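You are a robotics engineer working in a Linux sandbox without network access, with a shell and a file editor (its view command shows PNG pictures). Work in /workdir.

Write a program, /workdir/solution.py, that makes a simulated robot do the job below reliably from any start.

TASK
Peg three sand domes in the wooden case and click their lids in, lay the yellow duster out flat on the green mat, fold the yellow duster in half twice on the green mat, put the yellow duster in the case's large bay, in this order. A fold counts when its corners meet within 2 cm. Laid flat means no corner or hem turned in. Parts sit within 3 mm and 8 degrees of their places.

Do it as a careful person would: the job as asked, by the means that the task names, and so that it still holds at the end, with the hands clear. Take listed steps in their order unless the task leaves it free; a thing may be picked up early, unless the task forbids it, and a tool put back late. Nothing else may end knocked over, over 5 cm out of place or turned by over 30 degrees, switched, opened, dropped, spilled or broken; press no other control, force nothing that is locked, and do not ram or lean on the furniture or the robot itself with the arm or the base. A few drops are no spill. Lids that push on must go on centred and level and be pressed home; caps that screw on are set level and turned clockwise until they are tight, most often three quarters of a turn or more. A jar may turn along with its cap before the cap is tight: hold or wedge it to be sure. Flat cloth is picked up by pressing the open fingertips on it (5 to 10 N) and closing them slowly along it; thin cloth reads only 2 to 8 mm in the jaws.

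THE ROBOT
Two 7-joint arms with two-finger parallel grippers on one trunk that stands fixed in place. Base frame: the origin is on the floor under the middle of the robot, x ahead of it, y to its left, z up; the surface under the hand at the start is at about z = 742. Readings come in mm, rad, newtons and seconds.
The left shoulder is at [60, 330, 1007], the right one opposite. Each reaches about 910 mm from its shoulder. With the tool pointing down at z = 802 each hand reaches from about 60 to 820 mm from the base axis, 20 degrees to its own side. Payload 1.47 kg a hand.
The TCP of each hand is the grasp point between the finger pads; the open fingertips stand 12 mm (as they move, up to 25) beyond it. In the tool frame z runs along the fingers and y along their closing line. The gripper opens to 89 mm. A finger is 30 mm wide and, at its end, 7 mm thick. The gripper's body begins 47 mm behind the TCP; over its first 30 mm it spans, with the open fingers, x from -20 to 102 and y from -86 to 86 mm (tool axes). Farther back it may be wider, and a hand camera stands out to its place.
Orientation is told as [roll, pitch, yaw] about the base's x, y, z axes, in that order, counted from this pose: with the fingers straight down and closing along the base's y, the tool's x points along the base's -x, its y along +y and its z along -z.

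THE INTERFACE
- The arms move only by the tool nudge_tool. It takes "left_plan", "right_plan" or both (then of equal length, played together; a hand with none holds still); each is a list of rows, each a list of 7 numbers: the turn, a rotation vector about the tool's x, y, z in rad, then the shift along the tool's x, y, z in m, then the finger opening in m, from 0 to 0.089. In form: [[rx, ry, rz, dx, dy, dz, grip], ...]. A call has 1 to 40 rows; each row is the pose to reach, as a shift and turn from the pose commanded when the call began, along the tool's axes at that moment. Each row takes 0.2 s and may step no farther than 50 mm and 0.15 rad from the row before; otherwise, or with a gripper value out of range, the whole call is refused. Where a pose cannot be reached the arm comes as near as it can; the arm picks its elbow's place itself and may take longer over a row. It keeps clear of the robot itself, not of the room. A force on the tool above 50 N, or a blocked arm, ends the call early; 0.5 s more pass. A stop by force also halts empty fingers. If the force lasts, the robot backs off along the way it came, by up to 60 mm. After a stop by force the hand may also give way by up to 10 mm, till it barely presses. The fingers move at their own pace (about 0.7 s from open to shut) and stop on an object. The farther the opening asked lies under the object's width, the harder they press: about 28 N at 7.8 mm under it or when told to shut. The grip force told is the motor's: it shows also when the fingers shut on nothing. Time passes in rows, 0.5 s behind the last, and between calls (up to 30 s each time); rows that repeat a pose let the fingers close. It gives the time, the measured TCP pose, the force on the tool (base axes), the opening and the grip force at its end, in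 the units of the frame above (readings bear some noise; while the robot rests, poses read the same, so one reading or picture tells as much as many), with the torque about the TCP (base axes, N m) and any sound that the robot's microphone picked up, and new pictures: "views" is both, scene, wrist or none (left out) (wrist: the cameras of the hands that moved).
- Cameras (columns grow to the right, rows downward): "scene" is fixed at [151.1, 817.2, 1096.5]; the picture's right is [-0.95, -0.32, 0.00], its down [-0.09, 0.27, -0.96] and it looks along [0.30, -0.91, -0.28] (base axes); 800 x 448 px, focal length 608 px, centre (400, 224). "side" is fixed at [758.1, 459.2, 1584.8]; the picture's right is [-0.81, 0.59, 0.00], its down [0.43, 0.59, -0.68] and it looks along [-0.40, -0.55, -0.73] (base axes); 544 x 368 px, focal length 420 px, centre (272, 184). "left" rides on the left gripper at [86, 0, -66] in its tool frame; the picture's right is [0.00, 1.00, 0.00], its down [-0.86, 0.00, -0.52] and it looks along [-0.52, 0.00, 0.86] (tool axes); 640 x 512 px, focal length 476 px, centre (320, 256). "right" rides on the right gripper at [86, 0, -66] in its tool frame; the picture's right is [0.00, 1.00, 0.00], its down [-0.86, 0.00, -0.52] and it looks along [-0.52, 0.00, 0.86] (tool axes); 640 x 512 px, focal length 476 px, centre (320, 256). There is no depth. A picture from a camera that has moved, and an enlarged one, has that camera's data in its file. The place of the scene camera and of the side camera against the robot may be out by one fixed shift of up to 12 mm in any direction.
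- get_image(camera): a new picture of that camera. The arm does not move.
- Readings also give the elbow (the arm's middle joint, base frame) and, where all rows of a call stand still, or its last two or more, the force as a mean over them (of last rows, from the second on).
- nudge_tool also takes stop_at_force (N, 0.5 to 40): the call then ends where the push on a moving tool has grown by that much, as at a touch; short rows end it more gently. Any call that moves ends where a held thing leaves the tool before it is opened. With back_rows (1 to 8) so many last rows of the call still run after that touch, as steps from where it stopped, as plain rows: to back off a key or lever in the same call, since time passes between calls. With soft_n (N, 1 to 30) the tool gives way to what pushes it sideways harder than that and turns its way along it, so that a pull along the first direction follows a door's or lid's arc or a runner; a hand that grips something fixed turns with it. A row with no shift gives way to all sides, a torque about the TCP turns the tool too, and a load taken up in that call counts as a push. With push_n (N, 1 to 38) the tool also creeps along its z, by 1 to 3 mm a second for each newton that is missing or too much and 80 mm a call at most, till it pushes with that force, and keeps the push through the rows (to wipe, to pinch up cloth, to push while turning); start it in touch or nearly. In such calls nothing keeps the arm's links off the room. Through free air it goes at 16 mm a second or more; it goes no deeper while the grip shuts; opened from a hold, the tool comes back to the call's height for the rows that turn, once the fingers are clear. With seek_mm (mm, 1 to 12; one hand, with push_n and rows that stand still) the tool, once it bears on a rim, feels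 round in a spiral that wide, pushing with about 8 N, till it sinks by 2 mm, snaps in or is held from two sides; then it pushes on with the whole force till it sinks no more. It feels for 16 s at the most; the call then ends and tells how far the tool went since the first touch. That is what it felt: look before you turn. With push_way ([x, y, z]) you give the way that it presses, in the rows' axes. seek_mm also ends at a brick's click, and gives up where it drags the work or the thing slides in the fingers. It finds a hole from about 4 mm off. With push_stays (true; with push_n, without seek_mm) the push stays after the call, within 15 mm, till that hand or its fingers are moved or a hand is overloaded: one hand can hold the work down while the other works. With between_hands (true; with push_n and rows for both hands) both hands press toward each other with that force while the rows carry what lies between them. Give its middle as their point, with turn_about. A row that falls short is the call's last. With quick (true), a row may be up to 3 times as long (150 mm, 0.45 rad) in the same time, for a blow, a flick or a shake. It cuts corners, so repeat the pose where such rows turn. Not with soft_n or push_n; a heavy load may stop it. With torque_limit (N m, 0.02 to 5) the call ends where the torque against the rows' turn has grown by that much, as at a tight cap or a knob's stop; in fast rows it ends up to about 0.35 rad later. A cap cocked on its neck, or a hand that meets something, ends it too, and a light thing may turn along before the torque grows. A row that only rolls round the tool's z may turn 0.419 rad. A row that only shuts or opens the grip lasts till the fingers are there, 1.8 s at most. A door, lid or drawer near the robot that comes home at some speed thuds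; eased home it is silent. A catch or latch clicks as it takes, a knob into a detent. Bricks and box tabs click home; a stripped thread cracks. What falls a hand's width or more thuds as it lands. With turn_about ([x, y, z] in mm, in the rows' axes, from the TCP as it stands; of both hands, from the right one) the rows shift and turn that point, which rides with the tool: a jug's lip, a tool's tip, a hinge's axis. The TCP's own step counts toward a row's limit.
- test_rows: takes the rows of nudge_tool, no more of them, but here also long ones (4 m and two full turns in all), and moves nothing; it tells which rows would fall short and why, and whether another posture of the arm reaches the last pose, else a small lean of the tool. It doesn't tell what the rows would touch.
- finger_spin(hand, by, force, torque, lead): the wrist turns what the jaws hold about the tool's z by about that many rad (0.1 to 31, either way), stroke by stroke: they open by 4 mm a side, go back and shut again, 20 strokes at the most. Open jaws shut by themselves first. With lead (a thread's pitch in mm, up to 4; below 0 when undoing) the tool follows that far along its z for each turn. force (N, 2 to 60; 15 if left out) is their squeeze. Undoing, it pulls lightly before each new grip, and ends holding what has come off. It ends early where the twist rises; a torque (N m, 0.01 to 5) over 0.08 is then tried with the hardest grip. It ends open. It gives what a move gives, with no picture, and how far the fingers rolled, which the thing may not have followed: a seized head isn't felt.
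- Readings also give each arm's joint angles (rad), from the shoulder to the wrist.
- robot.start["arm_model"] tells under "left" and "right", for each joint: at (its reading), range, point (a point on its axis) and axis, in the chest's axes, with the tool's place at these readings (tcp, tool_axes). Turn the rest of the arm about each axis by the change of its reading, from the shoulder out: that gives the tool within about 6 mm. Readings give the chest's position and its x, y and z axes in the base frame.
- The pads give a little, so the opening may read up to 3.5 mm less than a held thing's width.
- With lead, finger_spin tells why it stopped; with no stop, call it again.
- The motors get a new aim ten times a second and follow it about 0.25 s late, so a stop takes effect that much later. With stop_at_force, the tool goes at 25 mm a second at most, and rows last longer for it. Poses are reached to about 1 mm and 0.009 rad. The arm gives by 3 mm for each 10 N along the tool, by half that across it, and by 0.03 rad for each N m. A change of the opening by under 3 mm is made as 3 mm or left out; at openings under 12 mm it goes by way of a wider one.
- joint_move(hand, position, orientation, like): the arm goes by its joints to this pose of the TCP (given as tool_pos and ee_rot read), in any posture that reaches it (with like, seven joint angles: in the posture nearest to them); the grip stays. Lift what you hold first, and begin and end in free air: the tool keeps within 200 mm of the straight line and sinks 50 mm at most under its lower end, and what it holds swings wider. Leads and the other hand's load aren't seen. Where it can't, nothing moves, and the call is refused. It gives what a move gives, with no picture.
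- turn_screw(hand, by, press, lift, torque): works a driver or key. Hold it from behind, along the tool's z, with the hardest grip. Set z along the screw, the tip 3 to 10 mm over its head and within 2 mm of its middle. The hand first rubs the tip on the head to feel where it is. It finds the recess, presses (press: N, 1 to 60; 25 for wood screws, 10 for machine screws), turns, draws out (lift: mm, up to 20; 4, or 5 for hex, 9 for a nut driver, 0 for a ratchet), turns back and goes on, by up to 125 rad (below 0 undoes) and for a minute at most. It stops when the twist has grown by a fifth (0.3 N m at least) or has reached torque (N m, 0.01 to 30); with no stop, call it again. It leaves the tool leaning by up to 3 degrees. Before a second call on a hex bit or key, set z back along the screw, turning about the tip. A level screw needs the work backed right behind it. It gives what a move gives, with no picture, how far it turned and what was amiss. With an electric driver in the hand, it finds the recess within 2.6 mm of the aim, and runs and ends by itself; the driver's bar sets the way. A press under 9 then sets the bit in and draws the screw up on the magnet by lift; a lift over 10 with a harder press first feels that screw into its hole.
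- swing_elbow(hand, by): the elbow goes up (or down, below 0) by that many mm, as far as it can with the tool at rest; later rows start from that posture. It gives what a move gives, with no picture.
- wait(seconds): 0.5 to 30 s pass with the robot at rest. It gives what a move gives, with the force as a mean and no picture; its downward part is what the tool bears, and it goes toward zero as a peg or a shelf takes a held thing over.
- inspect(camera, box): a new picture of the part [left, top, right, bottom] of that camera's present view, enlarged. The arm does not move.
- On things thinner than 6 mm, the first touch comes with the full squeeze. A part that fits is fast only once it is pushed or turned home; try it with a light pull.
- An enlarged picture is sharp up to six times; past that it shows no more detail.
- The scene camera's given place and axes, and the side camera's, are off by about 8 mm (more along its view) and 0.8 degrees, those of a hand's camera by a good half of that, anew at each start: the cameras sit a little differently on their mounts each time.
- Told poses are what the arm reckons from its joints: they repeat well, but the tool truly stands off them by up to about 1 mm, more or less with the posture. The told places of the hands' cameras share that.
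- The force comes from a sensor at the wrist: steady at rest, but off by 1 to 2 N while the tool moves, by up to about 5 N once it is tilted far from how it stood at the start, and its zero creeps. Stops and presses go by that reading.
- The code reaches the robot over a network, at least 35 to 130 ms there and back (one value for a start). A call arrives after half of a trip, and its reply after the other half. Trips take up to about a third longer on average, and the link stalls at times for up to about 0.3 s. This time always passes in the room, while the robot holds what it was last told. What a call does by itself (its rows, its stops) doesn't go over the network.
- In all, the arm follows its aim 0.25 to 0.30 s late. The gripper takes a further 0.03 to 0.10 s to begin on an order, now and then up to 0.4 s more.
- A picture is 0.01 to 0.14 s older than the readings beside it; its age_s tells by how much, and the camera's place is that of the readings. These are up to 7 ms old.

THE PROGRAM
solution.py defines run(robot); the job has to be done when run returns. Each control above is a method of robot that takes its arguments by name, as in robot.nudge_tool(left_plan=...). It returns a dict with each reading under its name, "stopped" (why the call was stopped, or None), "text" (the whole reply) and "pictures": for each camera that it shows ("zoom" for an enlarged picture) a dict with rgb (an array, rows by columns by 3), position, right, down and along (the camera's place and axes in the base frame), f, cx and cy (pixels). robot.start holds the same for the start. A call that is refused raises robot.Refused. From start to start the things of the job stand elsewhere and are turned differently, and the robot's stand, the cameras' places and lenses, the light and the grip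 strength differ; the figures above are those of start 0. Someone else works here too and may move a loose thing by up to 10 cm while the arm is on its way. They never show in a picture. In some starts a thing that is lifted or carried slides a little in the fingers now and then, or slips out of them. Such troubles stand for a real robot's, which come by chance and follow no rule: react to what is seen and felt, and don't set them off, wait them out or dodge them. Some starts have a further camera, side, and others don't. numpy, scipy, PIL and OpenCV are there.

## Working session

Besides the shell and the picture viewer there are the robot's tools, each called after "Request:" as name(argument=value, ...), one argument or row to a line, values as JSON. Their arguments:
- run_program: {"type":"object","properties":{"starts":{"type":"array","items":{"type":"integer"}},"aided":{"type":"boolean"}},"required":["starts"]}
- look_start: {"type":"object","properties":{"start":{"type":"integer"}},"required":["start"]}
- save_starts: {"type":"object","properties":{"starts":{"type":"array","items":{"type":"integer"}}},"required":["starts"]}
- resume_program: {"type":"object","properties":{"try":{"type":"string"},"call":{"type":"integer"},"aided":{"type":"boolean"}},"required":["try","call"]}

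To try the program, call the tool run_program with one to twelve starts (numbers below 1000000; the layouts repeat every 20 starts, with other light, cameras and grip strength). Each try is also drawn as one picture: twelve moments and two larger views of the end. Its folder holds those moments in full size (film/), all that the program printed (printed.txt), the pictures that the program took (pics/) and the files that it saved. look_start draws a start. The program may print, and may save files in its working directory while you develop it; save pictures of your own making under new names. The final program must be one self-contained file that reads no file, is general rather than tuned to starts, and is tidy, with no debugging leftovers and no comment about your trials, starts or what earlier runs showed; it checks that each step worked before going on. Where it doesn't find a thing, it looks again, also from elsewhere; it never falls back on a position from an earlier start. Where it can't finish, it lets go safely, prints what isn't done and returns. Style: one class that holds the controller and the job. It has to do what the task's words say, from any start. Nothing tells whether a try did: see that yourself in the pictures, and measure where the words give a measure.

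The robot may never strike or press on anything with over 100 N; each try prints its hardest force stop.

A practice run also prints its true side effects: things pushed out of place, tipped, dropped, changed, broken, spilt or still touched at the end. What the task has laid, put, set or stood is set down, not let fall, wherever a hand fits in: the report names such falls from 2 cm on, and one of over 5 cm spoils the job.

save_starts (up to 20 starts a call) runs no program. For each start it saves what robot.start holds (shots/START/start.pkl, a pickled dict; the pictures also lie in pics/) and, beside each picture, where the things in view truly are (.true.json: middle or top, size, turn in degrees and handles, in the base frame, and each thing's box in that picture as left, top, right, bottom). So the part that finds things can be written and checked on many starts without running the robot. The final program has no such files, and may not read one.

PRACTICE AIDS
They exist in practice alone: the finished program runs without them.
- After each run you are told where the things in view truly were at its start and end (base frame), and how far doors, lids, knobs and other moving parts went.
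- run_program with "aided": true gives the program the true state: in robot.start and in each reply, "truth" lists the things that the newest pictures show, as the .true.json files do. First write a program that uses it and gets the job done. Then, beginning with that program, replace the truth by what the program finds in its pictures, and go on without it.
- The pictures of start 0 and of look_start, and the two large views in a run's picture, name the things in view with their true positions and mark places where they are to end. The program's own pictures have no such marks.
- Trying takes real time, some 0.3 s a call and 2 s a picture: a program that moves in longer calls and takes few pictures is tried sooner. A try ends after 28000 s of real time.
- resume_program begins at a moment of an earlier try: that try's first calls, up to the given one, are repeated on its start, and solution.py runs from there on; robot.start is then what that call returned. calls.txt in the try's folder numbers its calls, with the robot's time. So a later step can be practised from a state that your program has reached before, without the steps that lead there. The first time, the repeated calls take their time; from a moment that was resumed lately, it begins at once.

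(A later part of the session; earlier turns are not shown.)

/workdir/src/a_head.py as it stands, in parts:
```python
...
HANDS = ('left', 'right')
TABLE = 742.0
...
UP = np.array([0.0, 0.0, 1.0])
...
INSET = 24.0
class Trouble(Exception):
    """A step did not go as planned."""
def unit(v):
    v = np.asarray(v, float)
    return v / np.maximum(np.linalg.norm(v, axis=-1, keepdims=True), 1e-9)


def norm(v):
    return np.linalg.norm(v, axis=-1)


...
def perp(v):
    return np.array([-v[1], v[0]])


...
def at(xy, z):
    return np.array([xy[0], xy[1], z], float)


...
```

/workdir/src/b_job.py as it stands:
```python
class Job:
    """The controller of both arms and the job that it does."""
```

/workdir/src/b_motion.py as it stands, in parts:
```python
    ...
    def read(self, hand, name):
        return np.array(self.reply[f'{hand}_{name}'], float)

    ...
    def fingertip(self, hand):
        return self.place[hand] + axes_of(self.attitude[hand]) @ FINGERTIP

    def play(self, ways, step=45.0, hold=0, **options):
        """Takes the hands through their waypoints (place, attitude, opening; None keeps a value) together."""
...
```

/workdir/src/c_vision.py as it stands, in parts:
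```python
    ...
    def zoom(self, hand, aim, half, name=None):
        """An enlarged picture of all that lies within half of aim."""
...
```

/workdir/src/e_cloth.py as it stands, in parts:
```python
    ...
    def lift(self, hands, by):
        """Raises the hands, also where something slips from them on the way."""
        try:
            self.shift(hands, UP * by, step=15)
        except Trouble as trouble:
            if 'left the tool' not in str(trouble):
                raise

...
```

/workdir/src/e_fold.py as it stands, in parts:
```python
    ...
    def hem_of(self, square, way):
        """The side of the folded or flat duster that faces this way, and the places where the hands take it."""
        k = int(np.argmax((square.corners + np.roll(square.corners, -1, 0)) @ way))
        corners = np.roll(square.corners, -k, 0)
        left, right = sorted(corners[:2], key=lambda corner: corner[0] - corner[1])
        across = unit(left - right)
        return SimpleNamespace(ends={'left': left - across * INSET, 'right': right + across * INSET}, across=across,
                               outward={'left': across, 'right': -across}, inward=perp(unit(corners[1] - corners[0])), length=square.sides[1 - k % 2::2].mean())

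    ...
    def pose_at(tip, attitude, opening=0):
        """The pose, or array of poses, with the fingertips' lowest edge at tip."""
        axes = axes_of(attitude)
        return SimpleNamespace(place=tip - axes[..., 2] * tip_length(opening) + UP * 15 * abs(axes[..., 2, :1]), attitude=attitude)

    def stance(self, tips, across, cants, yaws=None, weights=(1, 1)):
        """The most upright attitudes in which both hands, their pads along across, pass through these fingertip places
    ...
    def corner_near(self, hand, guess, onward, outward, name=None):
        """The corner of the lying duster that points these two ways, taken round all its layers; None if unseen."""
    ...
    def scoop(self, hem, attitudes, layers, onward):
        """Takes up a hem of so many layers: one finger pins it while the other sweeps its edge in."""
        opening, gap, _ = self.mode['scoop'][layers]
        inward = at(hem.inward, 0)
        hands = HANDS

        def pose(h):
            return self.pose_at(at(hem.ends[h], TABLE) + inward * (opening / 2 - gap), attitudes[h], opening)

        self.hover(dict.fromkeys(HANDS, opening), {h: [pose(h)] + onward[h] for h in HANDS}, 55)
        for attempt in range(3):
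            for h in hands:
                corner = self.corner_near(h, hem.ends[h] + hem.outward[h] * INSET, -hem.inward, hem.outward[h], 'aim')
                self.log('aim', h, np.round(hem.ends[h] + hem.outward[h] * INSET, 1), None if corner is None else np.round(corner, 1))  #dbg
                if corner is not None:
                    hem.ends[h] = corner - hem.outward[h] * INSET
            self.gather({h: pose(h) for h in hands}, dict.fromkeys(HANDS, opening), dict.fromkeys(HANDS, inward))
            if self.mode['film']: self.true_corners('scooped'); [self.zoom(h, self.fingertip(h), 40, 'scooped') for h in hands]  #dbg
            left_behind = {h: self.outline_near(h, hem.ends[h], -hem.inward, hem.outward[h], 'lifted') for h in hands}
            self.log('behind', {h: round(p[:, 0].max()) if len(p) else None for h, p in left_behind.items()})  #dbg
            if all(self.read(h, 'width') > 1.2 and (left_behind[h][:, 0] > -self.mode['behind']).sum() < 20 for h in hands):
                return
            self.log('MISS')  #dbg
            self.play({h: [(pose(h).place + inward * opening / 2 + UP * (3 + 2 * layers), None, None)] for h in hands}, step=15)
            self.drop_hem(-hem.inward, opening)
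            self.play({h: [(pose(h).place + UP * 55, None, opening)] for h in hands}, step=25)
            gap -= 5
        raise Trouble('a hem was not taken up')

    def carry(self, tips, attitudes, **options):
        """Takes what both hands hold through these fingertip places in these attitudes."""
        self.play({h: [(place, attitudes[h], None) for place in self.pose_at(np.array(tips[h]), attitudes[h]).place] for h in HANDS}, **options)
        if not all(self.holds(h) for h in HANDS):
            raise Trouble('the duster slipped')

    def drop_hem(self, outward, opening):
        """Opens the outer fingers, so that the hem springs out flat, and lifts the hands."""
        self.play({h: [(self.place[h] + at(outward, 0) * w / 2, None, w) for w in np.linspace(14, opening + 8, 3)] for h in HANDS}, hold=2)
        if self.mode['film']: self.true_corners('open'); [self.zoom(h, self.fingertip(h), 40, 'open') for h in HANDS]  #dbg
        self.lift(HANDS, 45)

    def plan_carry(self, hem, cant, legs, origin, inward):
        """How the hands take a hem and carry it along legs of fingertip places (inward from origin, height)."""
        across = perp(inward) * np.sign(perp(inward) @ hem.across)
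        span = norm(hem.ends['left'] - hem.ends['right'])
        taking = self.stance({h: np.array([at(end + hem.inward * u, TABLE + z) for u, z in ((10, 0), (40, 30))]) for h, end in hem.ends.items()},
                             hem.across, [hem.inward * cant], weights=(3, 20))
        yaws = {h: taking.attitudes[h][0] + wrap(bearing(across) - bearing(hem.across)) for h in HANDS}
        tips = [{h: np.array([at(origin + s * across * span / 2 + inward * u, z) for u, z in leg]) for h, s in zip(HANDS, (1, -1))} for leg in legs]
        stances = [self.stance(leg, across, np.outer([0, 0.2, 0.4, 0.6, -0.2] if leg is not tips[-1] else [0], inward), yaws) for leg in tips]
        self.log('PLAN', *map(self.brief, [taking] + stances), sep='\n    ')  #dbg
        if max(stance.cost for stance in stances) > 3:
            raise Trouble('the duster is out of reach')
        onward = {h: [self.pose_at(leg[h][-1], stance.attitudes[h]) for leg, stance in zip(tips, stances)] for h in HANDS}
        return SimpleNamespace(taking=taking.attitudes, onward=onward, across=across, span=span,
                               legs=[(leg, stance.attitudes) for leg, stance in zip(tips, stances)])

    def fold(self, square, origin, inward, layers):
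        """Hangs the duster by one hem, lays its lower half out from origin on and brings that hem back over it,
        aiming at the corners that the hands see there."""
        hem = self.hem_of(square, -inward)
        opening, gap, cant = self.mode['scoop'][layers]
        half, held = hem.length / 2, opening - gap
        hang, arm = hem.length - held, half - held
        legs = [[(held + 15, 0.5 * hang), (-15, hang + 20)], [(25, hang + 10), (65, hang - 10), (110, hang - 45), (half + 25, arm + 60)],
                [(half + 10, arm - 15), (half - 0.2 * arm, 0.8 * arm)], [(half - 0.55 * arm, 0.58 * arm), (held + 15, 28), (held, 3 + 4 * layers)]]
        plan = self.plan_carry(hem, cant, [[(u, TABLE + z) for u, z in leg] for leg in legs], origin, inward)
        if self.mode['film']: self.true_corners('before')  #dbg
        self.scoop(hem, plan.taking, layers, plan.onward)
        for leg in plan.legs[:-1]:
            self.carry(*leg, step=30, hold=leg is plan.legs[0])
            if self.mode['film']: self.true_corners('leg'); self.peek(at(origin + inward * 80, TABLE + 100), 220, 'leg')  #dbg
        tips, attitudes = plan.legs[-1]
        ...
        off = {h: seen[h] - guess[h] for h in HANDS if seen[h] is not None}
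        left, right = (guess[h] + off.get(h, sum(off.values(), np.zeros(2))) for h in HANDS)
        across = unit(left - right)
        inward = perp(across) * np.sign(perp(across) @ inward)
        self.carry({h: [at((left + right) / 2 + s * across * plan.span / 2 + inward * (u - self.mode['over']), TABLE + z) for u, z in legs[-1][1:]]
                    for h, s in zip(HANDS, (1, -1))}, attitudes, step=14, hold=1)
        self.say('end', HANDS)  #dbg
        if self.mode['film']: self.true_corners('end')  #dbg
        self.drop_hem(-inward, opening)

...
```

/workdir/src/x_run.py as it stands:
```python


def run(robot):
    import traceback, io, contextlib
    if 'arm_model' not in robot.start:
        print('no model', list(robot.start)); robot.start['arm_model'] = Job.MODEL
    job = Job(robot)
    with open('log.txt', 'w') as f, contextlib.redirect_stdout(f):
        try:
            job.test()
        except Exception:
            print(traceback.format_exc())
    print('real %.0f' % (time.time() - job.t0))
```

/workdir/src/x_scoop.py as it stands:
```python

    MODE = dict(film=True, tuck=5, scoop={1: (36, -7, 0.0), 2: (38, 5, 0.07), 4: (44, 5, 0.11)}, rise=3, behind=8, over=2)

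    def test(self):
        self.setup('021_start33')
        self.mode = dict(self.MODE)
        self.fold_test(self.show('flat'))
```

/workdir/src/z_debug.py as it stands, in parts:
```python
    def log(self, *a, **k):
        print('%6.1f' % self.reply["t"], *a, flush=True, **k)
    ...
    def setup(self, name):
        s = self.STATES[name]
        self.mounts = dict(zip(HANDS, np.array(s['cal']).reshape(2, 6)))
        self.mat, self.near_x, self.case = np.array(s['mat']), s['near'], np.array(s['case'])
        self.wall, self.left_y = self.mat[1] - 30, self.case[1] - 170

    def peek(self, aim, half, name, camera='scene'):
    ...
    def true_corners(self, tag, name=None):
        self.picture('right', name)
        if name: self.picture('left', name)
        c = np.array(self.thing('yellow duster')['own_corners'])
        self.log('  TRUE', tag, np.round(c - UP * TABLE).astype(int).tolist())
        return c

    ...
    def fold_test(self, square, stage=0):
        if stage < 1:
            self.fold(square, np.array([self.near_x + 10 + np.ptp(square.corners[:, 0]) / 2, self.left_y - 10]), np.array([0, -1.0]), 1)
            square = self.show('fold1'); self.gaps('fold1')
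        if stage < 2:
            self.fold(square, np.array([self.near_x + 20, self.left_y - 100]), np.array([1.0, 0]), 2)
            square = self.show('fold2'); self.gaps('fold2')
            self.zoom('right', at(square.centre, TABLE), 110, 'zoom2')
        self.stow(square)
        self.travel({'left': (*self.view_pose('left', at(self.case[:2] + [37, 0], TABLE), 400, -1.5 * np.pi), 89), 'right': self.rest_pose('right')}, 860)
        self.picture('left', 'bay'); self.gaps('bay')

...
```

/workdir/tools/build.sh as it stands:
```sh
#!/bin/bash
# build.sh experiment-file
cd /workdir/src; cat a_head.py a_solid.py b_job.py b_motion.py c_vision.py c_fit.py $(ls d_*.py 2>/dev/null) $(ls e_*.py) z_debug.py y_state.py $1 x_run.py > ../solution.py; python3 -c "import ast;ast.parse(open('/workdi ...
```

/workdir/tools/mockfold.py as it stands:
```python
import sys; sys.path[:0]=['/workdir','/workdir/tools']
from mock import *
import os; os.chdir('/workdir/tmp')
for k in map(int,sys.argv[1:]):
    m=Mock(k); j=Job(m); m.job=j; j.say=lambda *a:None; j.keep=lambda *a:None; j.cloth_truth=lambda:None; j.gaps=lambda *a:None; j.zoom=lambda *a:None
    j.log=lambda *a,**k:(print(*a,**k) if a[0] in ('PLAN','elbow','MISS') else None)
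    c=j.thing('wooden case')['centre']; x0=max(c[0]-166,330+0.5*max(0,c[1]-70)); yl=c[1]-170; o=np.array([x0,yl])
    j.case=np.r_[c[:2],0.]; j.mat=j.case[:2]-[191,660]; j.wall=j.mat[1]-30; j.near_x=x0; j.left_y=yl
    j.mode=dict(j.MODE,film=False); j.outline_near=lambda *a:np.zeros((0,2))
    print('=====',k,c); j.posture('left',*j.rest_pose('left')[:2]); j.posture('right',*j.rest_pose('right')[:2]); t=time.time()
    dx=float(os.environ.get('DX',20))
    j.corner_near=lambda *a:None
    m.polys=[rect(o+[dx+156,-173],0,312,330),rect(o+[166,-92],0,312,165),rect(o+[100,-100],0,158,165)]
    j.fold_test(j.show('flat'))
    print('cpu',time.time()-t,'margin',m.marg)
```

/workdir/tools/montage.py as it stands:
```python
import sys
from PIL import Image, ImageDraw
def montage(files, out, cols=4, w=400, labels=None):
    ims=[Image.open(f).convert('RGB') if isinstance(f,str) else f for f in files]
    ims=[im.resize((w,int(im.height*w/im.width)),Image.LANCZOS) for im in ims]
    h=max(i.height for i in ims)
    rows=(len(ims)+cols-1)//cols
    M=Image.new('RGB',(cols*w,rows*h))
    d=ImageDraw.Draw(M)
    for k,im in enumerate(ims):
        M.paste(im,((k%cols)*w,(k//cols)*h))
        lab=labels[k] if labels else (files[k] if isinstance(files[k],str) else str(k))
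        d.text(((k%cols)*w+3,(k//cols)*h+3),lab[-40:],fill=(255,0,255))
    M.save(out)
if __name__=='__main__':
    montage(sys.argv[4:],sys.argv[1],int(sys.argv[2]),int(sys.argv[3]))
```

View /workdir/tmp/m.png

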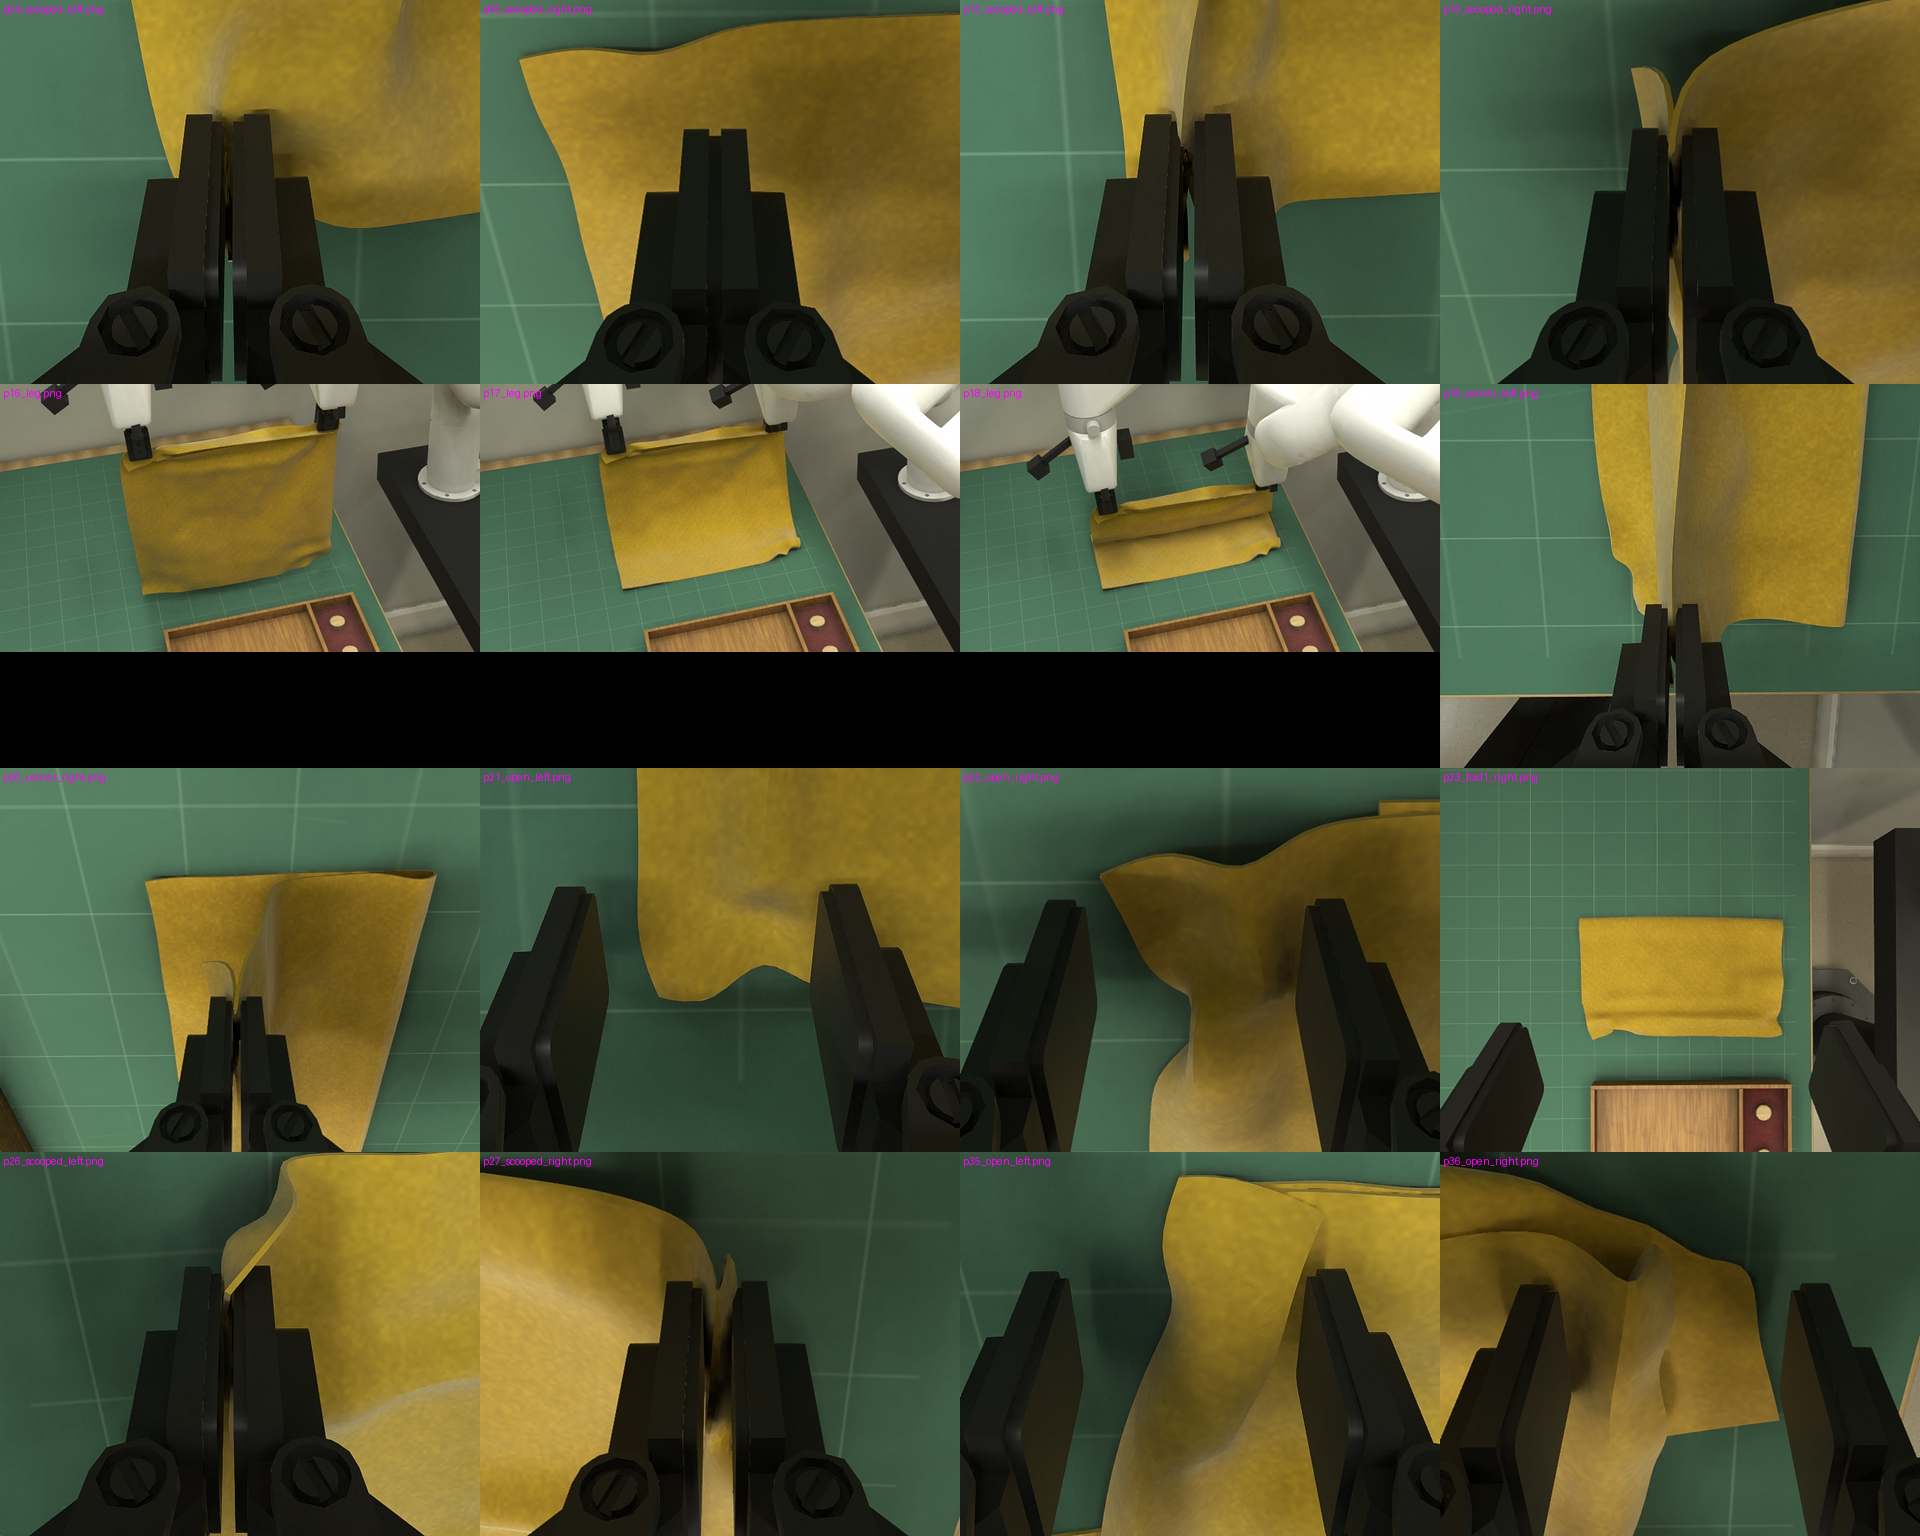

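```bash
cd /workdir/runs/026_start33 && python3 ../../tools/montage.py ../../tmp/m.png 2 800 p16*.png p17*.png p30*.png p31*.png p37*.png p51*.png
```

```text
(no output)
```

View /workdir/tmp/m.png

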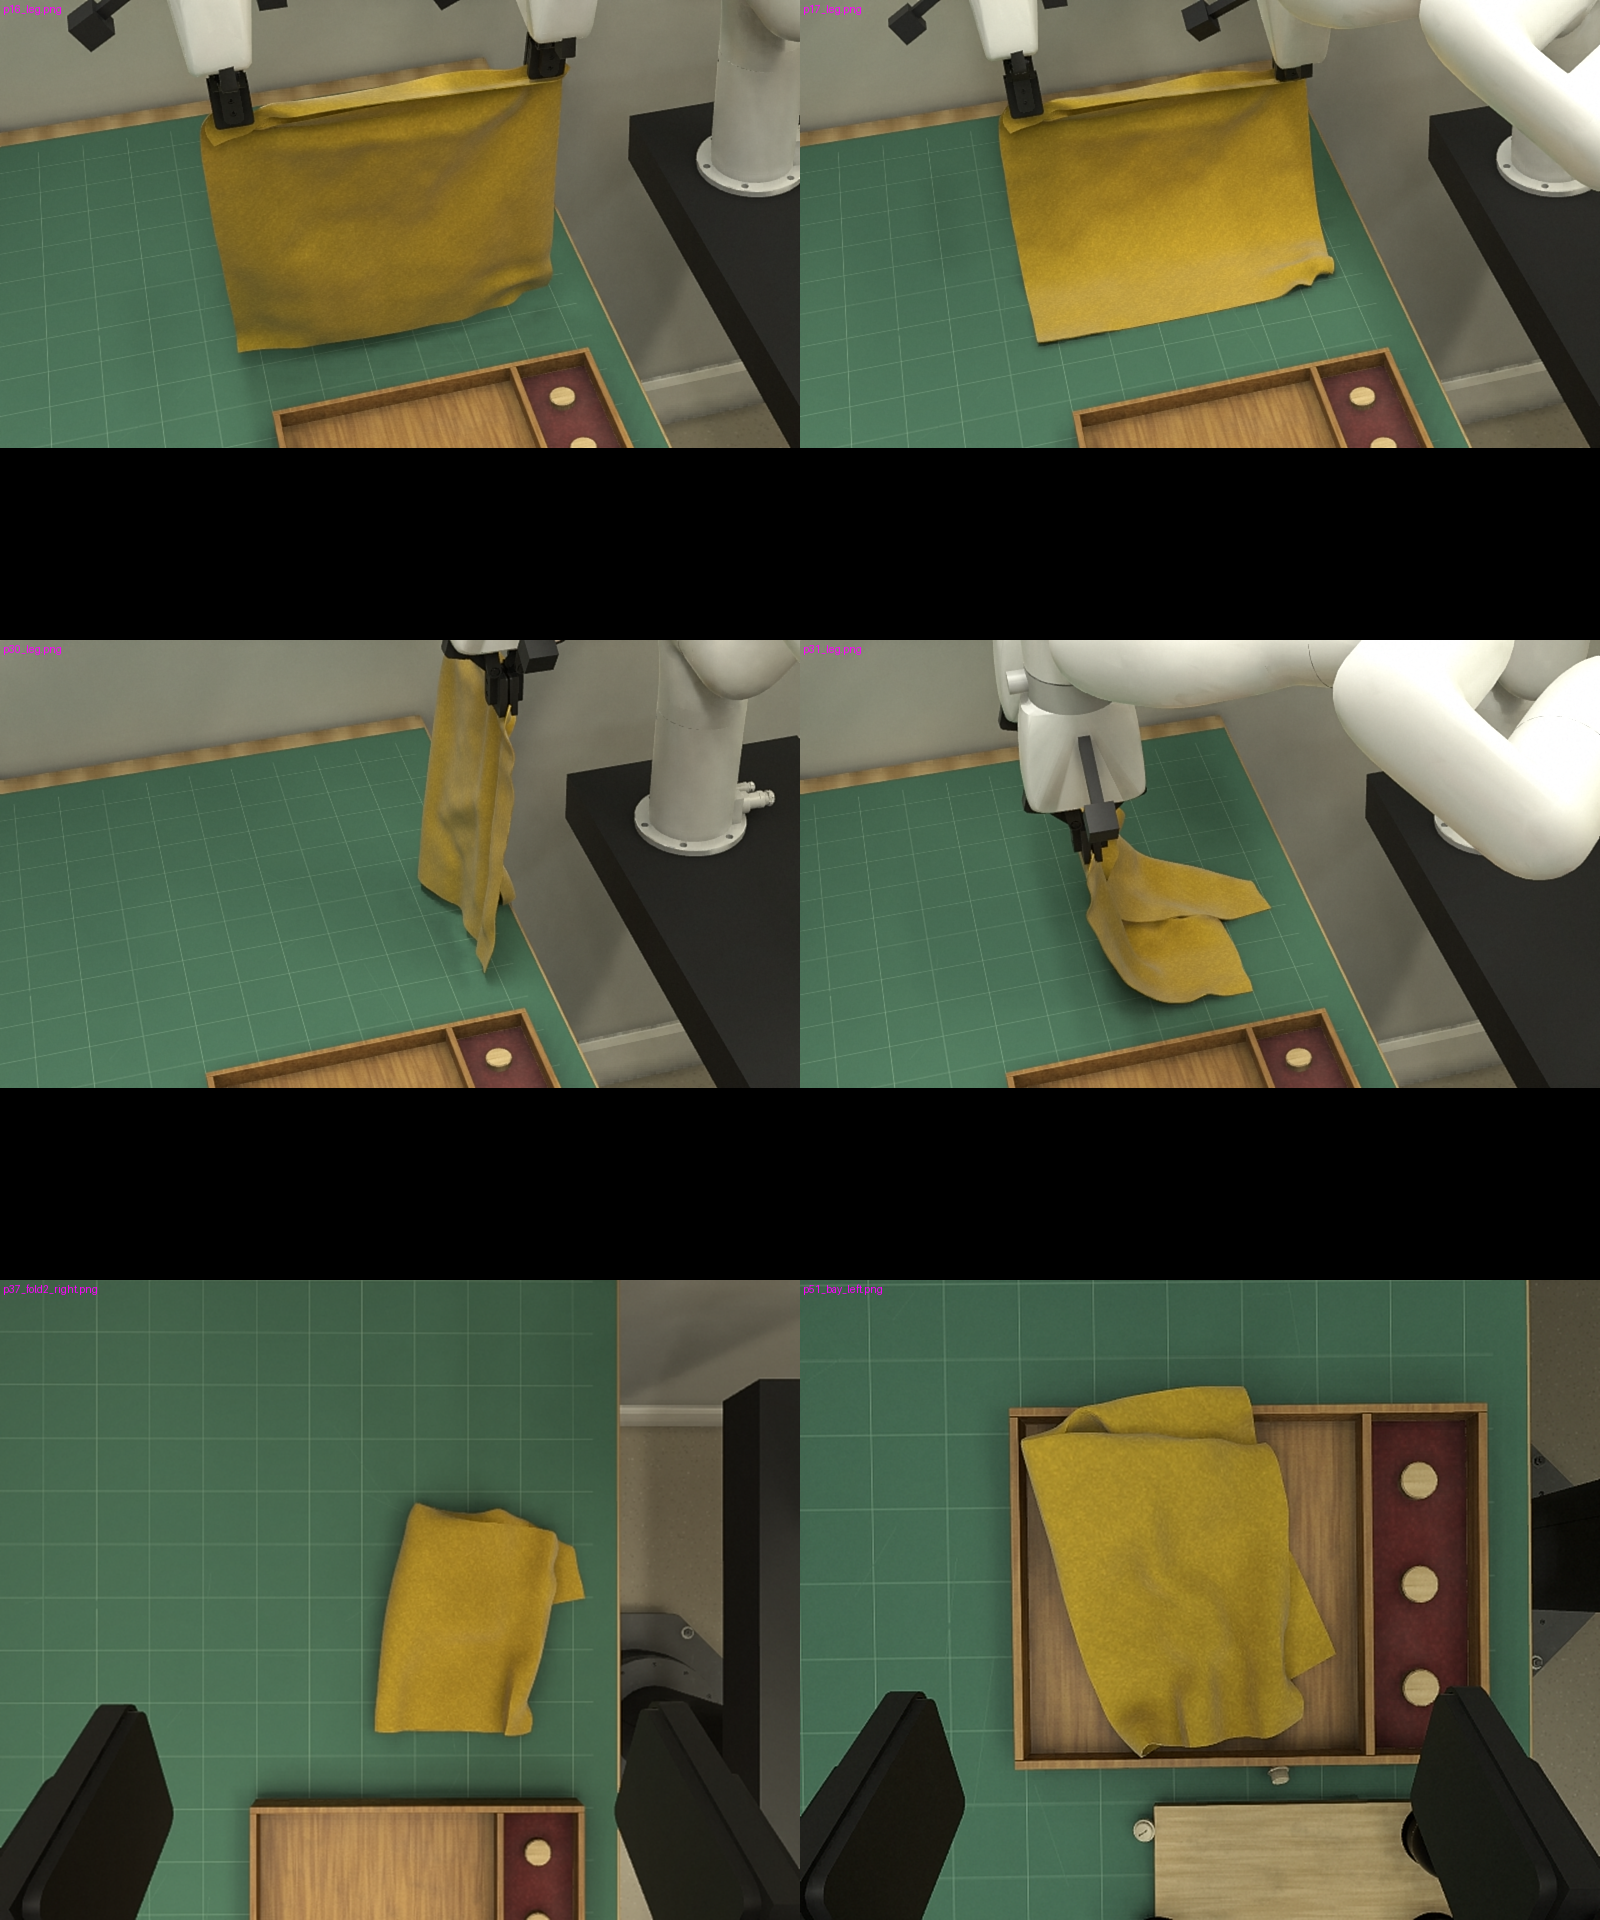

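```bash
cd /workdir && sed -n 66,110p runs/026_start33/calls.txt | cut -c1-120
cat > src/x_touch.py <<'E'

    MODE = dict(film=True)

    def test(self):
        self.setup('021_start33')
        self.mode = dict(self.MODE)
        xs = {h: self.fingertip(h)[0] for h in HANDS}
        yaws = {h: self.attitude[h][0] for h in HANDS}
        across, inward = np.array([-1.0, 0]), np.array([0, -1.0])
        H = 281

        def go(leg, **o):
            ways = {h: [] for h in HANDS}
            for u, z in leg:
                tips = {h: np.array([[xs[h], -130 - u, TABLE + H + z]]) for h in HANDS}
                s = self.stance(tips, across, np.outer([0, 0.1, 0.2, 0.3, 0.4, 0.5, 0.6, -0.2], inward), yaws)
                for h in HANDS: ways[h].append((self.pose_at(tips[h][0], s.attitudes[h]).place, s.attitudes[h], None))
            self.play(ways, **o)

        for name, leg, o in [
            ('shallow', [(60, -15), (120, -30), (190, -90)], dict(step=30)),
            ('shallow fast', [(60, -15), (120, -30), (190, -90)], dict(step=50)),
            ('flat 6', [(-20, -6), (110, -8), (140, -30), (190, -90)], dict(step=30)),
            ('flat 16', [(-20, -16), (110, -18), (140, -35), (190, -90)], dict(step=30)),
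            ('quick', [(40, 0), (130, -30), (200, -90)], dict(quick=True)),
            ('steep', [(40, -40), (100, -90)], dict(step=45))]:
            go([(20, -10), (-35, 15)], step=40, hold=4)
            self.true_corners('hang')
            go([(-35, 3)], step=40)
            go(leg, **o)
            self.true_corners(name); self.peek(np.array([400, -220, 760.]), 110, name.replace(' ', ''))
E
tools/build.sh x_touch.py
```

```text
66 125.8 s nudge_tool
67 125.8 s get_image
68 126.4 s get_image
69 129.1 s nudge_tool
70 129.3 s get_image
71 129.6 s get_image
72 131.2 s nudge_tool
73 132.6 s nudge_tool
74 134.1 s nudge_tool
75 140.5 s nudge_tool
76 141.4 s nudge_tool
77 141.5 s get_image
78 141.6 s inspect
79 142.0 s inspect
80 142.3 s get_image
81 142.6 s get_image
82 143.9 s nudge_tool
83 145.6 s nudge_tool
84 145.6 s get_image
85 145.7 s inspect
86 146.1 s inspect
87 147.5 s nudge_tool
88 148.9 s nudge_tool
89 149.0 s get_image
90 149.5 s get_image
91 151.0 s nudge_tool
92 152.4 s nudge_tool
93 154.4 s nudge_tool
94 156.1 s nudge_tool
95 157.1 s nudge_tool
96 157.2 s get_image
97 157.3 s inspect
98 157.6 s inspect
99 157.8 s get_image
100 158.2 s get_image
101 161.4 s nudge_tool
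102 161.5 s get_image
103 161.6 s get_image
104 161.7 s inspect
105 164.5 s nudge_tool
106 164.6 s get_image
107 164.7 s inspect
108 166.6 s nudge_tool
109 166.7 s get_image
110 166.7 s inspect
```

Request:
resume_program(
  try="026_start33",
  call=101,
  aided=true,
)

```text
start 33: the program ran to its end; ended at 201 s after 37 calls; force stops 0; side effects: duster is still touched; picture: runs/027_start33/film.png
truly, at the start (base frame, mm): collared sand dome middle [369.0, 291.0, 768.0], turned 6.0 degrees; collared sand dome middle [368.0, 217.0, 768.0], turned -101.0 degrees; collared sand dome middle [553.0, 291.0, 768.0], turned 117.0 degrees; cast lid middle [561.0, 212.0, 749.0], turned 26.0 degrees; cast lid middle [471.0, 174.0, 748.0], turned -125.0 degrees; cast lid middle [434.0, 319.0, 748.0], turned 56.0 degrees; yellow duster middle [544.0, -340.0, 763.0], its own corners [[526.0, -365.0, 743.0], [427.0, -418.0, 757.0], [511.0, -357.0, 796.0], [676.0, -335.0, 744.0]], 28% lying open; green mat top [691.0, 10.0, 742.0], turned -90.0 degrees; case's large bay top [527.0, 50.0, 748.0], turned -90.0 degrees; dome board middle [455.0, 250.0, 746.0], turned -90.0 degrees; wooden case middle [490.0, 50.0, 754.0], turned -90.0 degrees
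truly, at the end (base frame, mm): collared sand dome middle [369.0, 291.0, 768.0], turned 6.0 degrees; collared sand dome middle [368.0, 217.0, 768.0], turned -101.0 degrees; collared sand dome middle [553.0, 291.0, 768.0], turned 117.0 degrees; cast lid middle [561.0, 212.0, 749.0], turned 26.0 degrees; cast lid middle [471.0, 174.0, 748.0], turned -125.0 degrees; cast lid middle [434.0, 319.0, 748.0], turned 56.0 degrees; yellow duster middle [505.0, -206.0, 825.0], its own corners [[663.0, -106.0, 749.0], [350.0, -109.0, 743.0], [343.0, -229.0, 936.0], [649.0, -217.0, 925.0]], 41% lying open; green mat top [691.0, 10.0, 742.0], turned -90.0 degrees; case's large bay top [527.0, 50.0, 748.0], turned -90.0 degrees; wooden case middle [490.0, 50.0, 754.0], turned -90.0 degrees
real 183
```

```bash
cd /workdir && grep -v PIC runs/027_start33/log.txt | cut -c1-260; cd runs/027_start33;  python3 ../../tools/montage.py ../../tmp/m.png 3 520 p*.png
```

```text
 163.7   TRUE hang [[664, -108, 13], [351, -120, 12], [343, -95, 298], [649, -86, 282]]
 167.7   TRUE shallow [[659, -173, 7], [347, -172, 1], [342, -319, 194], [649, -307, 180]]
 171.1   TRUE hang [[666, -76, 14], [353, -99, 7], [342, -94, 298], [648, -84, 283]]
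 174.2   TRUE shallow fast [[661, -174, 7], [348, -172, 1], [342, -319, 193], [649, -308, 180]]
 177.5   TRUE hang [[667, -76, 14], [352, -85, 6], [342, -92, 297], [648, -84, 284]]
 181.4   TRUE flat 6 [[665, -206, 7], [350, -198, 1], [343, -319, 194], [649, -307, 181]]
 184.7   TRUE hang [[666, -74, 14], [351, -80, 8], [343, -93, 298], [648, -83, 284]]
 188.6   TRUE flat 16 [[663, -193, 7], [350, -190, 1], [343, -318, 192], [649, -308, 181]]
 191.9   TRUE hang [[666, -75, 14], [351, -78, 8], [343, -94, 298], [649, -83, 285]]
 194.6   TRUE quick [[662, -193, 7], [348, -192, 1], [343, -329, 193], [649, -316, 183]]
 198.1   TRUE hang [[667, -76, 14], [352, -78, 6], [343, -93, 297], [649, -83, 286]]
 200.7   TRUE steep [[663, -106, 7], [350, -109, 1], [343, -229, 194], [649, -217, 182]]
```

View /workdir/tmp/m.png

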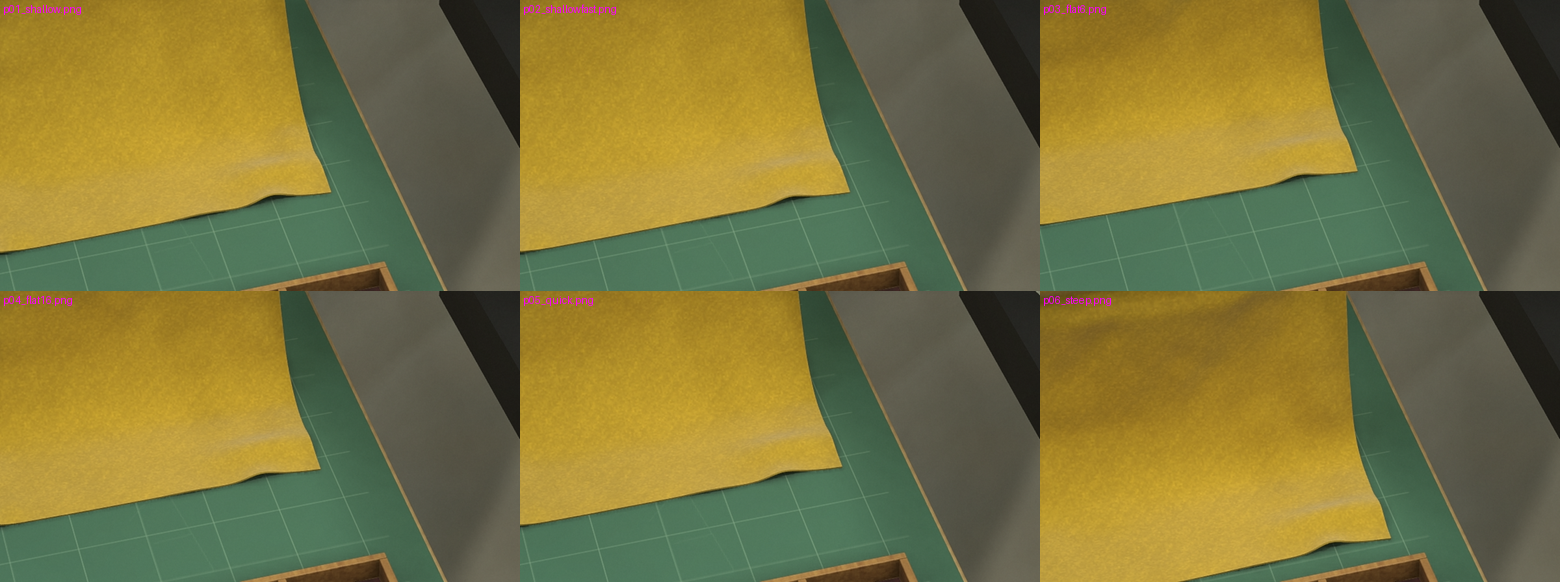

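```bash
cd /workdir && python3 - <<'E'
s=open('src/e_fold.py').read()
a=s.index("            if all(self.read(h, 'width') > 1.2 and"); b=s.index("        raise Trouble('a hem was not taken up')")
s=s[:a]+'''            missed = [h for h in hands if self.read(h, 'width') < 1.2 or (left_behind[h][:, 0] > -self.mode['behind']).sum() > 20]
            if not missed:
                return
            self.log('MISS', missed)  #dbg
            self.play({h: [(pose(h).place + inward * opening / 2 + UP * (3 + 2 * layers), None, None)] for h in hands}, step=15)
            self.drop_hem(missed, -hem.inward, opening)
            self.play({h: [(pose(h).place + UP * 55, None, opening)] for h in missed}, step=25)
            hands = missed
            gap -= 4
'''+s[b:]
s=s.replace("def drop_hem(self, outward, opening):","def drop_hem(self, hands, outward, opening):")
s=s.replace("np.linspace(14, opening + 8, 3)] for h in HANDS}, hold=2)","np.linspace(14, opening + 8, 3)] for h in hands}, hold=2)")
s=s.replace("[self.zoom(h, self.fingertip(h), 40, 'open') for h in HANDS]  #dbg\n        self.lift(HANDS, 45)","[self.zoom(h, self.fingertip(h), 40, 'open') for h in hands]  #dbg\n        self.lift(hands, 45)")
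s=s.replace("self.drop_hem(-inward","self.drop_hem(HANDS, -inward")
a=s.index("        legs = [[(held + 15, 0.5 * hang)"); b=s.index("        across = unit(left - right)\n        inward = perp(across) * np.sign(perp(across) @ inward)")
s=s[:a]+'''        legs = [[(-10, 0.6 * hang), (-75, hang + 12)], [(-75, hang + 2), (20, hang - 16), (80, hang - 32)],
                [(145, hang - 90), (half + 20, arm - 12), (half - 0.2 * arm, 0.8 * arm)],
                [(half - 0.55 * arm, 0.58 * arm), (held + 15, 28), (held, 3 + 4 * layers)]]
        plan = self.plan_carry(hem, cant, [[(u, TABLE + z) for u, z in leg] for leg in legs], origin, inward)
        if self.mode['film']: self.true_corners('before')  #dbg
        self.scoop(hem, plan.taking, layers, plan.onward)
        tips, attitudes = plan.legs[-1]
        guess = {h: origin + s * plan.across * (plan.span / 2 + INSET) for h, s in zip(HANDS, (1, -1))}
        for attempt in range(3):
            for leg in plan.legs[:-1]:
                self.carry(*leg, step=30, hold=3 * (leg is plan.legs[0]))
                if self.mode['film']: self.true_corners('leg'); self.peek(at(origin + inward * 40, TABLE + 100), 200, 'leg')  #dbg
            self.carry({h: tips[h][:1] for h in HANDS}, attitudes, step=25, hold=1)
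            left, right = (self.corner_near(h, guess[h], -inward, s * plan.across, 'corner') for h, s in zip(HANDS, (1, -1)))
            self.log('corners', np.round(list(guess.values())).tolist(), left, right)  #dbg
            if self.mode['film']: self.true_corners('look')  #dbg
            if left is not None and right is not None and abs(norm(left - right) - plan.span - 2 * INSET) < 14 and abs((left - right) @ inward) < 18:
                break
            self.log('RELAY')  #dbg
        else:
            raise Trouble('the lower corners do not lie out')
'''+s[b:]
open('src/e_fold.py','w').write(s)
s=open('src/z_debug.py').read()
s=s.replace("self.left_y - 10]), np.array([0, -1.0]), 1)","self.left_y - 60]), np.array([0, -1.0]), 1)").replace("np.array([self.near_x + 20, self.left_y - 100])","np.array([max(self.near_x + 60, self.mat[0] + 100), self.left_y - 110])")
open('src/z_debug.py','w').write(s)
E
sed -i 's/1: (36, -7, 0.0)/1: (44, -7, 0.0)/' src/x_scoop.py
cat >> tools/mockfold.py <<'E'
E
sed -i 's/j.corner_near=lambda \*a:None/j.corner_near=lambda h,g,*a:g/; s/rect(o+\[166,-92\],0,312,165),rect(o+\[100,-100\],0,158,165)/rect(o+[166,-142],0,312,165),rect(o+[145,-110],0,158,165)/' tools/mockfold.py
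tools/build.sh x_scoop.py && python3 tools/mockfold.py 13 6 15 2>&1 | cut -c1-200
```

```text
===== 13 [490.0, 50.0, 754.0]
PLAN
    cost 0.12 gap 14 [[-3.14, 0.15, 0.0], [-3.14, 0.0, -0.0]]
    cost 0.04 gap 20 [[-3.14, 0.05, -0.2], [-3.14, 0.0, -0.0]]
    cost 0.16 gap 25 [[-3.14, 0.0, -0.4], [-3.14, 0.0, -0.0]]
    cost 0.20 gap 22 [[-3.14, 0.0, -0.4], [-3.14, -0.0, 0.2]]
    cost 0.18 gap 15 [[-3.14, 0.4, 0.0], [-3.14, 0.15, 0.0]]
PLAN
    cost 0.19 gap 23 [[-1.57, 0.07, -0.1], [-4.71, 0.07, -0.0]]
    cost 0.01 gap 23 [[-1.57, 0.0, -0.05], [-4.71, 0.0, 0.05]]
    cost 0.01 gap 23 [[-1.57, 0.0, -0.05], [-4.71, 0.0, 0.05]]
    cost 0.03 gap 36 [[-1.57, 0.0, -0.15], [-4.71, 0.0, 0.0]]
    cost 0.01 gap 23 [[-1.57, 0.0, -0.05], [-4.71, 0.0, 0.05]]
PLAN
    cost 0.44 gap 23 [[-1.57, 0.11, -0.15], [-4.71, 0.11, -0.05]]
    cost 0.01 gap 23 [[-1.57, 0.0, -0.05], [-4.71, 0.0, 0.05]]
    cost 0.01 gap 23 [[-1.57, 0.0, -0.05], [-4.71, 0.0, 0.05]]
    cost 0.01 gap 23 [[-1.57, 0.0, -0.05], [-4.71, 0.0, 0.05]]
cpu 1.4616727828979492 margin 245.03146647670684
===== 6 [440.0, 0.0, 754.0]
PLAN
    cost 0.20 gap 18 [[-3.14, 0.25, -0.0], [-3.14, -0.0, 0.0]]
    cost 0.08 gap 23 [[-3.14, 0.0, -0.2], [-3.14, -0.0, 0.2]]
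    cost 0.20 gap 21 [[-3.14, 0.0, -0.4], [-3.14, -0.0, 0.2]]
    cost 0.36 gap 34 [[-3.14, 0.0, -0.6], [-3.14, 0.0, -0.0]]
    cost 0.26 gap 13 [[-3.14, 0.4, 0.0], [-3.14, 0.2, 0.0]]
PLAN
    cost 0.18 gap 16 [[-1.57, 0.07, -0.1], [-4.71, 0.07, -0.0]]
    cost 0.01 gap 22 [[-1.57, 0.0, -0.05], [-4.71, 0.0, 0.05]]
    cost 0.04 gap 41 [[-1.57, 0.0, -0.2], [-4.71, 0.0, 0.0]]
    cost 0.06 gap 23 [[-1.57, 0.2, -0.15], [-4.71, 0.0, 0.0]]
    cost 0.01 gap 19 [[-1.57, 0.0, -0.05], [-4.71, 0.0, 0.05]]
PLAN
    cost 0.45 gap 26 [[-1.57, 0.11, -0.1], [-4.71, 0.11, 0.05]]
    cost 0.01 gap 23 [[-1.57, 0.0, -0.05], [-4.71, 0.0, 0.05]]
    cost 0.01 gap 23 [[-1.57, 0.0, -0.05], [-4.71, 0.0, 0.05]]
    cost 0.01 gap 23 [[-1.57, 0.0, -0.05], [-4.71, 0.0, 0.05]]
cpu 1.4429187774658203 margin 301.2301889268582
===== 15 [540.0, 200.0, 754.0]
PLAN
    cost 0.53 gap 15 [[-3.14, 0.15, -0.0], [-3.14, 0.15, -0.0]]
    cost 0.19 gap 17 [[-3.14, 0.15, 0.0], [-3.14, 0.35, 0.2]]
    cost 0.17 gap 35 [[-3.14, 0.0, -0.2], [-3.14, 0.3, 0.2]]
    cost 0.08 gap 23 [[-3.14, 0.0, -0.2], [-3.14, -0.0, 0.2]]
    cost 0.16 gap 16 [[-3.14, 0.4, 0.0], [-3.14, 0.05, 0.0]]
elbow right 3 [-5. 45.]
PLAN
    cost 0.19 gap 21 [[-1.57, 0.07, -0.1], [-4.71, 0.07, -0.0]]
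    cost 0.05 gap 18 [[-1.57, 0.0, -0.1], [-4.71, -0.2, -0.05]]
    cost 0.05 gap 18 [[-1.57, 0.0, -0.1], [-4.71, -0.2, -0.05]]
    cost 0.01 gap 21 [[-1.57, 0.0, -0.05], [-4.71, 0.0, 0.05]]
    cost 0.01 gap 21 [[-1.57, 0.0, -0.05], [-4.71, 0.0, 0.05]]
elbow right -5 [ 8. 38.]
PLAN
    cost 0.35 gap 22 [[-1.57, 0.11, -0.1], [-4.71, 0.11, 0.0]]
    cost 0.08 gap 33 [[-1.57, 0.0, 0.0], [-4.71, 0.2, 0.15]]
    cost 0.10 gap 44 [[-1.57, 0.0, 0.0], [-4.71, 0.2, 0.25]]
    cost 0.01 gap 22 [[-1.57, 0.0, -0.05], [-4.71, 0.0, 0.05]]
cpu 1.5262699127197266 margin 169.2156509014896
```

```bash
cd /workdir && sed -i 's/weights=(3, 20))/weights=(20 if cant else 3, 3))/' src/e_fold.py && tools/build.sh x_scoop.py && python3 tools/mockfold.py 13 6 15 2>&1 | grep -A1 "PLAN\|GAP\|MISF"| cut -c1-200
```

```text
PLAN
    cost 0.09 gap 16 [[-3.14, 0.15, 0.0], [-3.14, 0.05, 0.0]]
--
PLAN
    cost 0.21 gap 20 [[-1.57, 0.07, -0.05], [-4.71, 0.07, 0.05]]
--
PLAN
    cost 0.48 gap 17 [[-1.57, 0.11, -0.0], [-4.71, 0.11, 0.1]]
--
PLAN
    cost 0.20 gap 18 [[-3.14, 0.25, -0.0], [-3.14, -0.0, 0.0]]
--
PLAN
    cost 0.32 gap 16 [[-1.57, 0.07, -0.05], [-4.71, 0.07, 0.2]]
--
PLAN
    cost 0.40 gap 15 [[-1.57, 0.11, -0.05], [-4.71, 0.11, 0.1]]
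--
PLAN
    cost 0.15 gap 15 [[-3.14, 0.15, -0.0], [-3.14, 0.15, -0.0]]
--
PLAN
    cost 0.19 gap 21 [[-1.57, 0.07, -0.0], [-4.71, 0.07, 0.1]]
--
PLAN
    cost 0.35 gap 22 [[-1.57, 0.11, 0.0], [-4.71, 0.11, 0.1]]
```

Request:
resume_program(
  try="021_start33",
  call=65,
  aided=true,
)

```text
start 33: the program ran to its end; ended at 169 s after 46 calls; force stops 1, the hardest at 50 N; side effects: duster is still touched; picture: runs/028_start33/film.png
truly, at the start (base frame, mm): collared sand dome middle [369.0, 291.0, 768.0], turned 6.0 degrees; collared sand dome middle [368.0, 217.0, 768.0], turned -101.0 degrees; collared sand dome middle [553.0, 291.0, 768.0], turned 117.0 degrees; cast lid middle [561.0, 212.0, 749.0], turned 26.0 degrees; cast lid middle [471.0, 174.0, 748.0], turned -125.0 degrees; cast lid middle [434.0, 319.0, 748.0], turned 56.0 degrees; yellow duster middle [544.0, -340.0, 763.0], its own corners [[526.0, -365.0, 743.0], [427.0, -418.0, 757.0], [511.0, -357.0, 796.0], [676.0, -335.0, 744.0]], 28% lying open; green mat top [691.0, 10.0, 742.0], turned -90.0 degrees; case's large bay top [527.0, 50.0, 748.0], turned -90.0 degrees; dome board middle [455.0, 250.0, 746.0], turned -90.0 degrees; wooden case middle [490.0, 50.0, 754.0], turned -90.0 degrees
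truly, at the end (base frame, mm): collared sand dome middle [369.0, 291.0, 768.0], turned 6.0 degrees; collared sand dome middle [368.0, 217.0, 768.0], turned -101.0 degrees; collared sand dome middle [553.0, 291.0, 768.0], turned 117.0 degrees; cast lid middle [561.0, 212.0, 749.0], turned 26.0 degrees; cast lid middle [471.0, 174.0, 748.0], turned -125.0 degrees; cast lid middle [434.0, 319.0, 748.0], turned 56.0 degrees; yellow duster middle [486.0, -275.0, 746.0], its own corners [[640.0, -185.0, 747.0], [338.0, -197.0, 743.0], [343.0, -272.0, 750.0], [636.0, -206.0, 745.0]], 49% lying open; green mat top [691.0, 10.0, 742.0], turned -90.0 degrees; case's large bay top [527.0, 50.0, 748.0], turned -90.0 degrees; wooden case middle [490.0, 50.0, 754.0], turned -90.0 degrees
real 155
```

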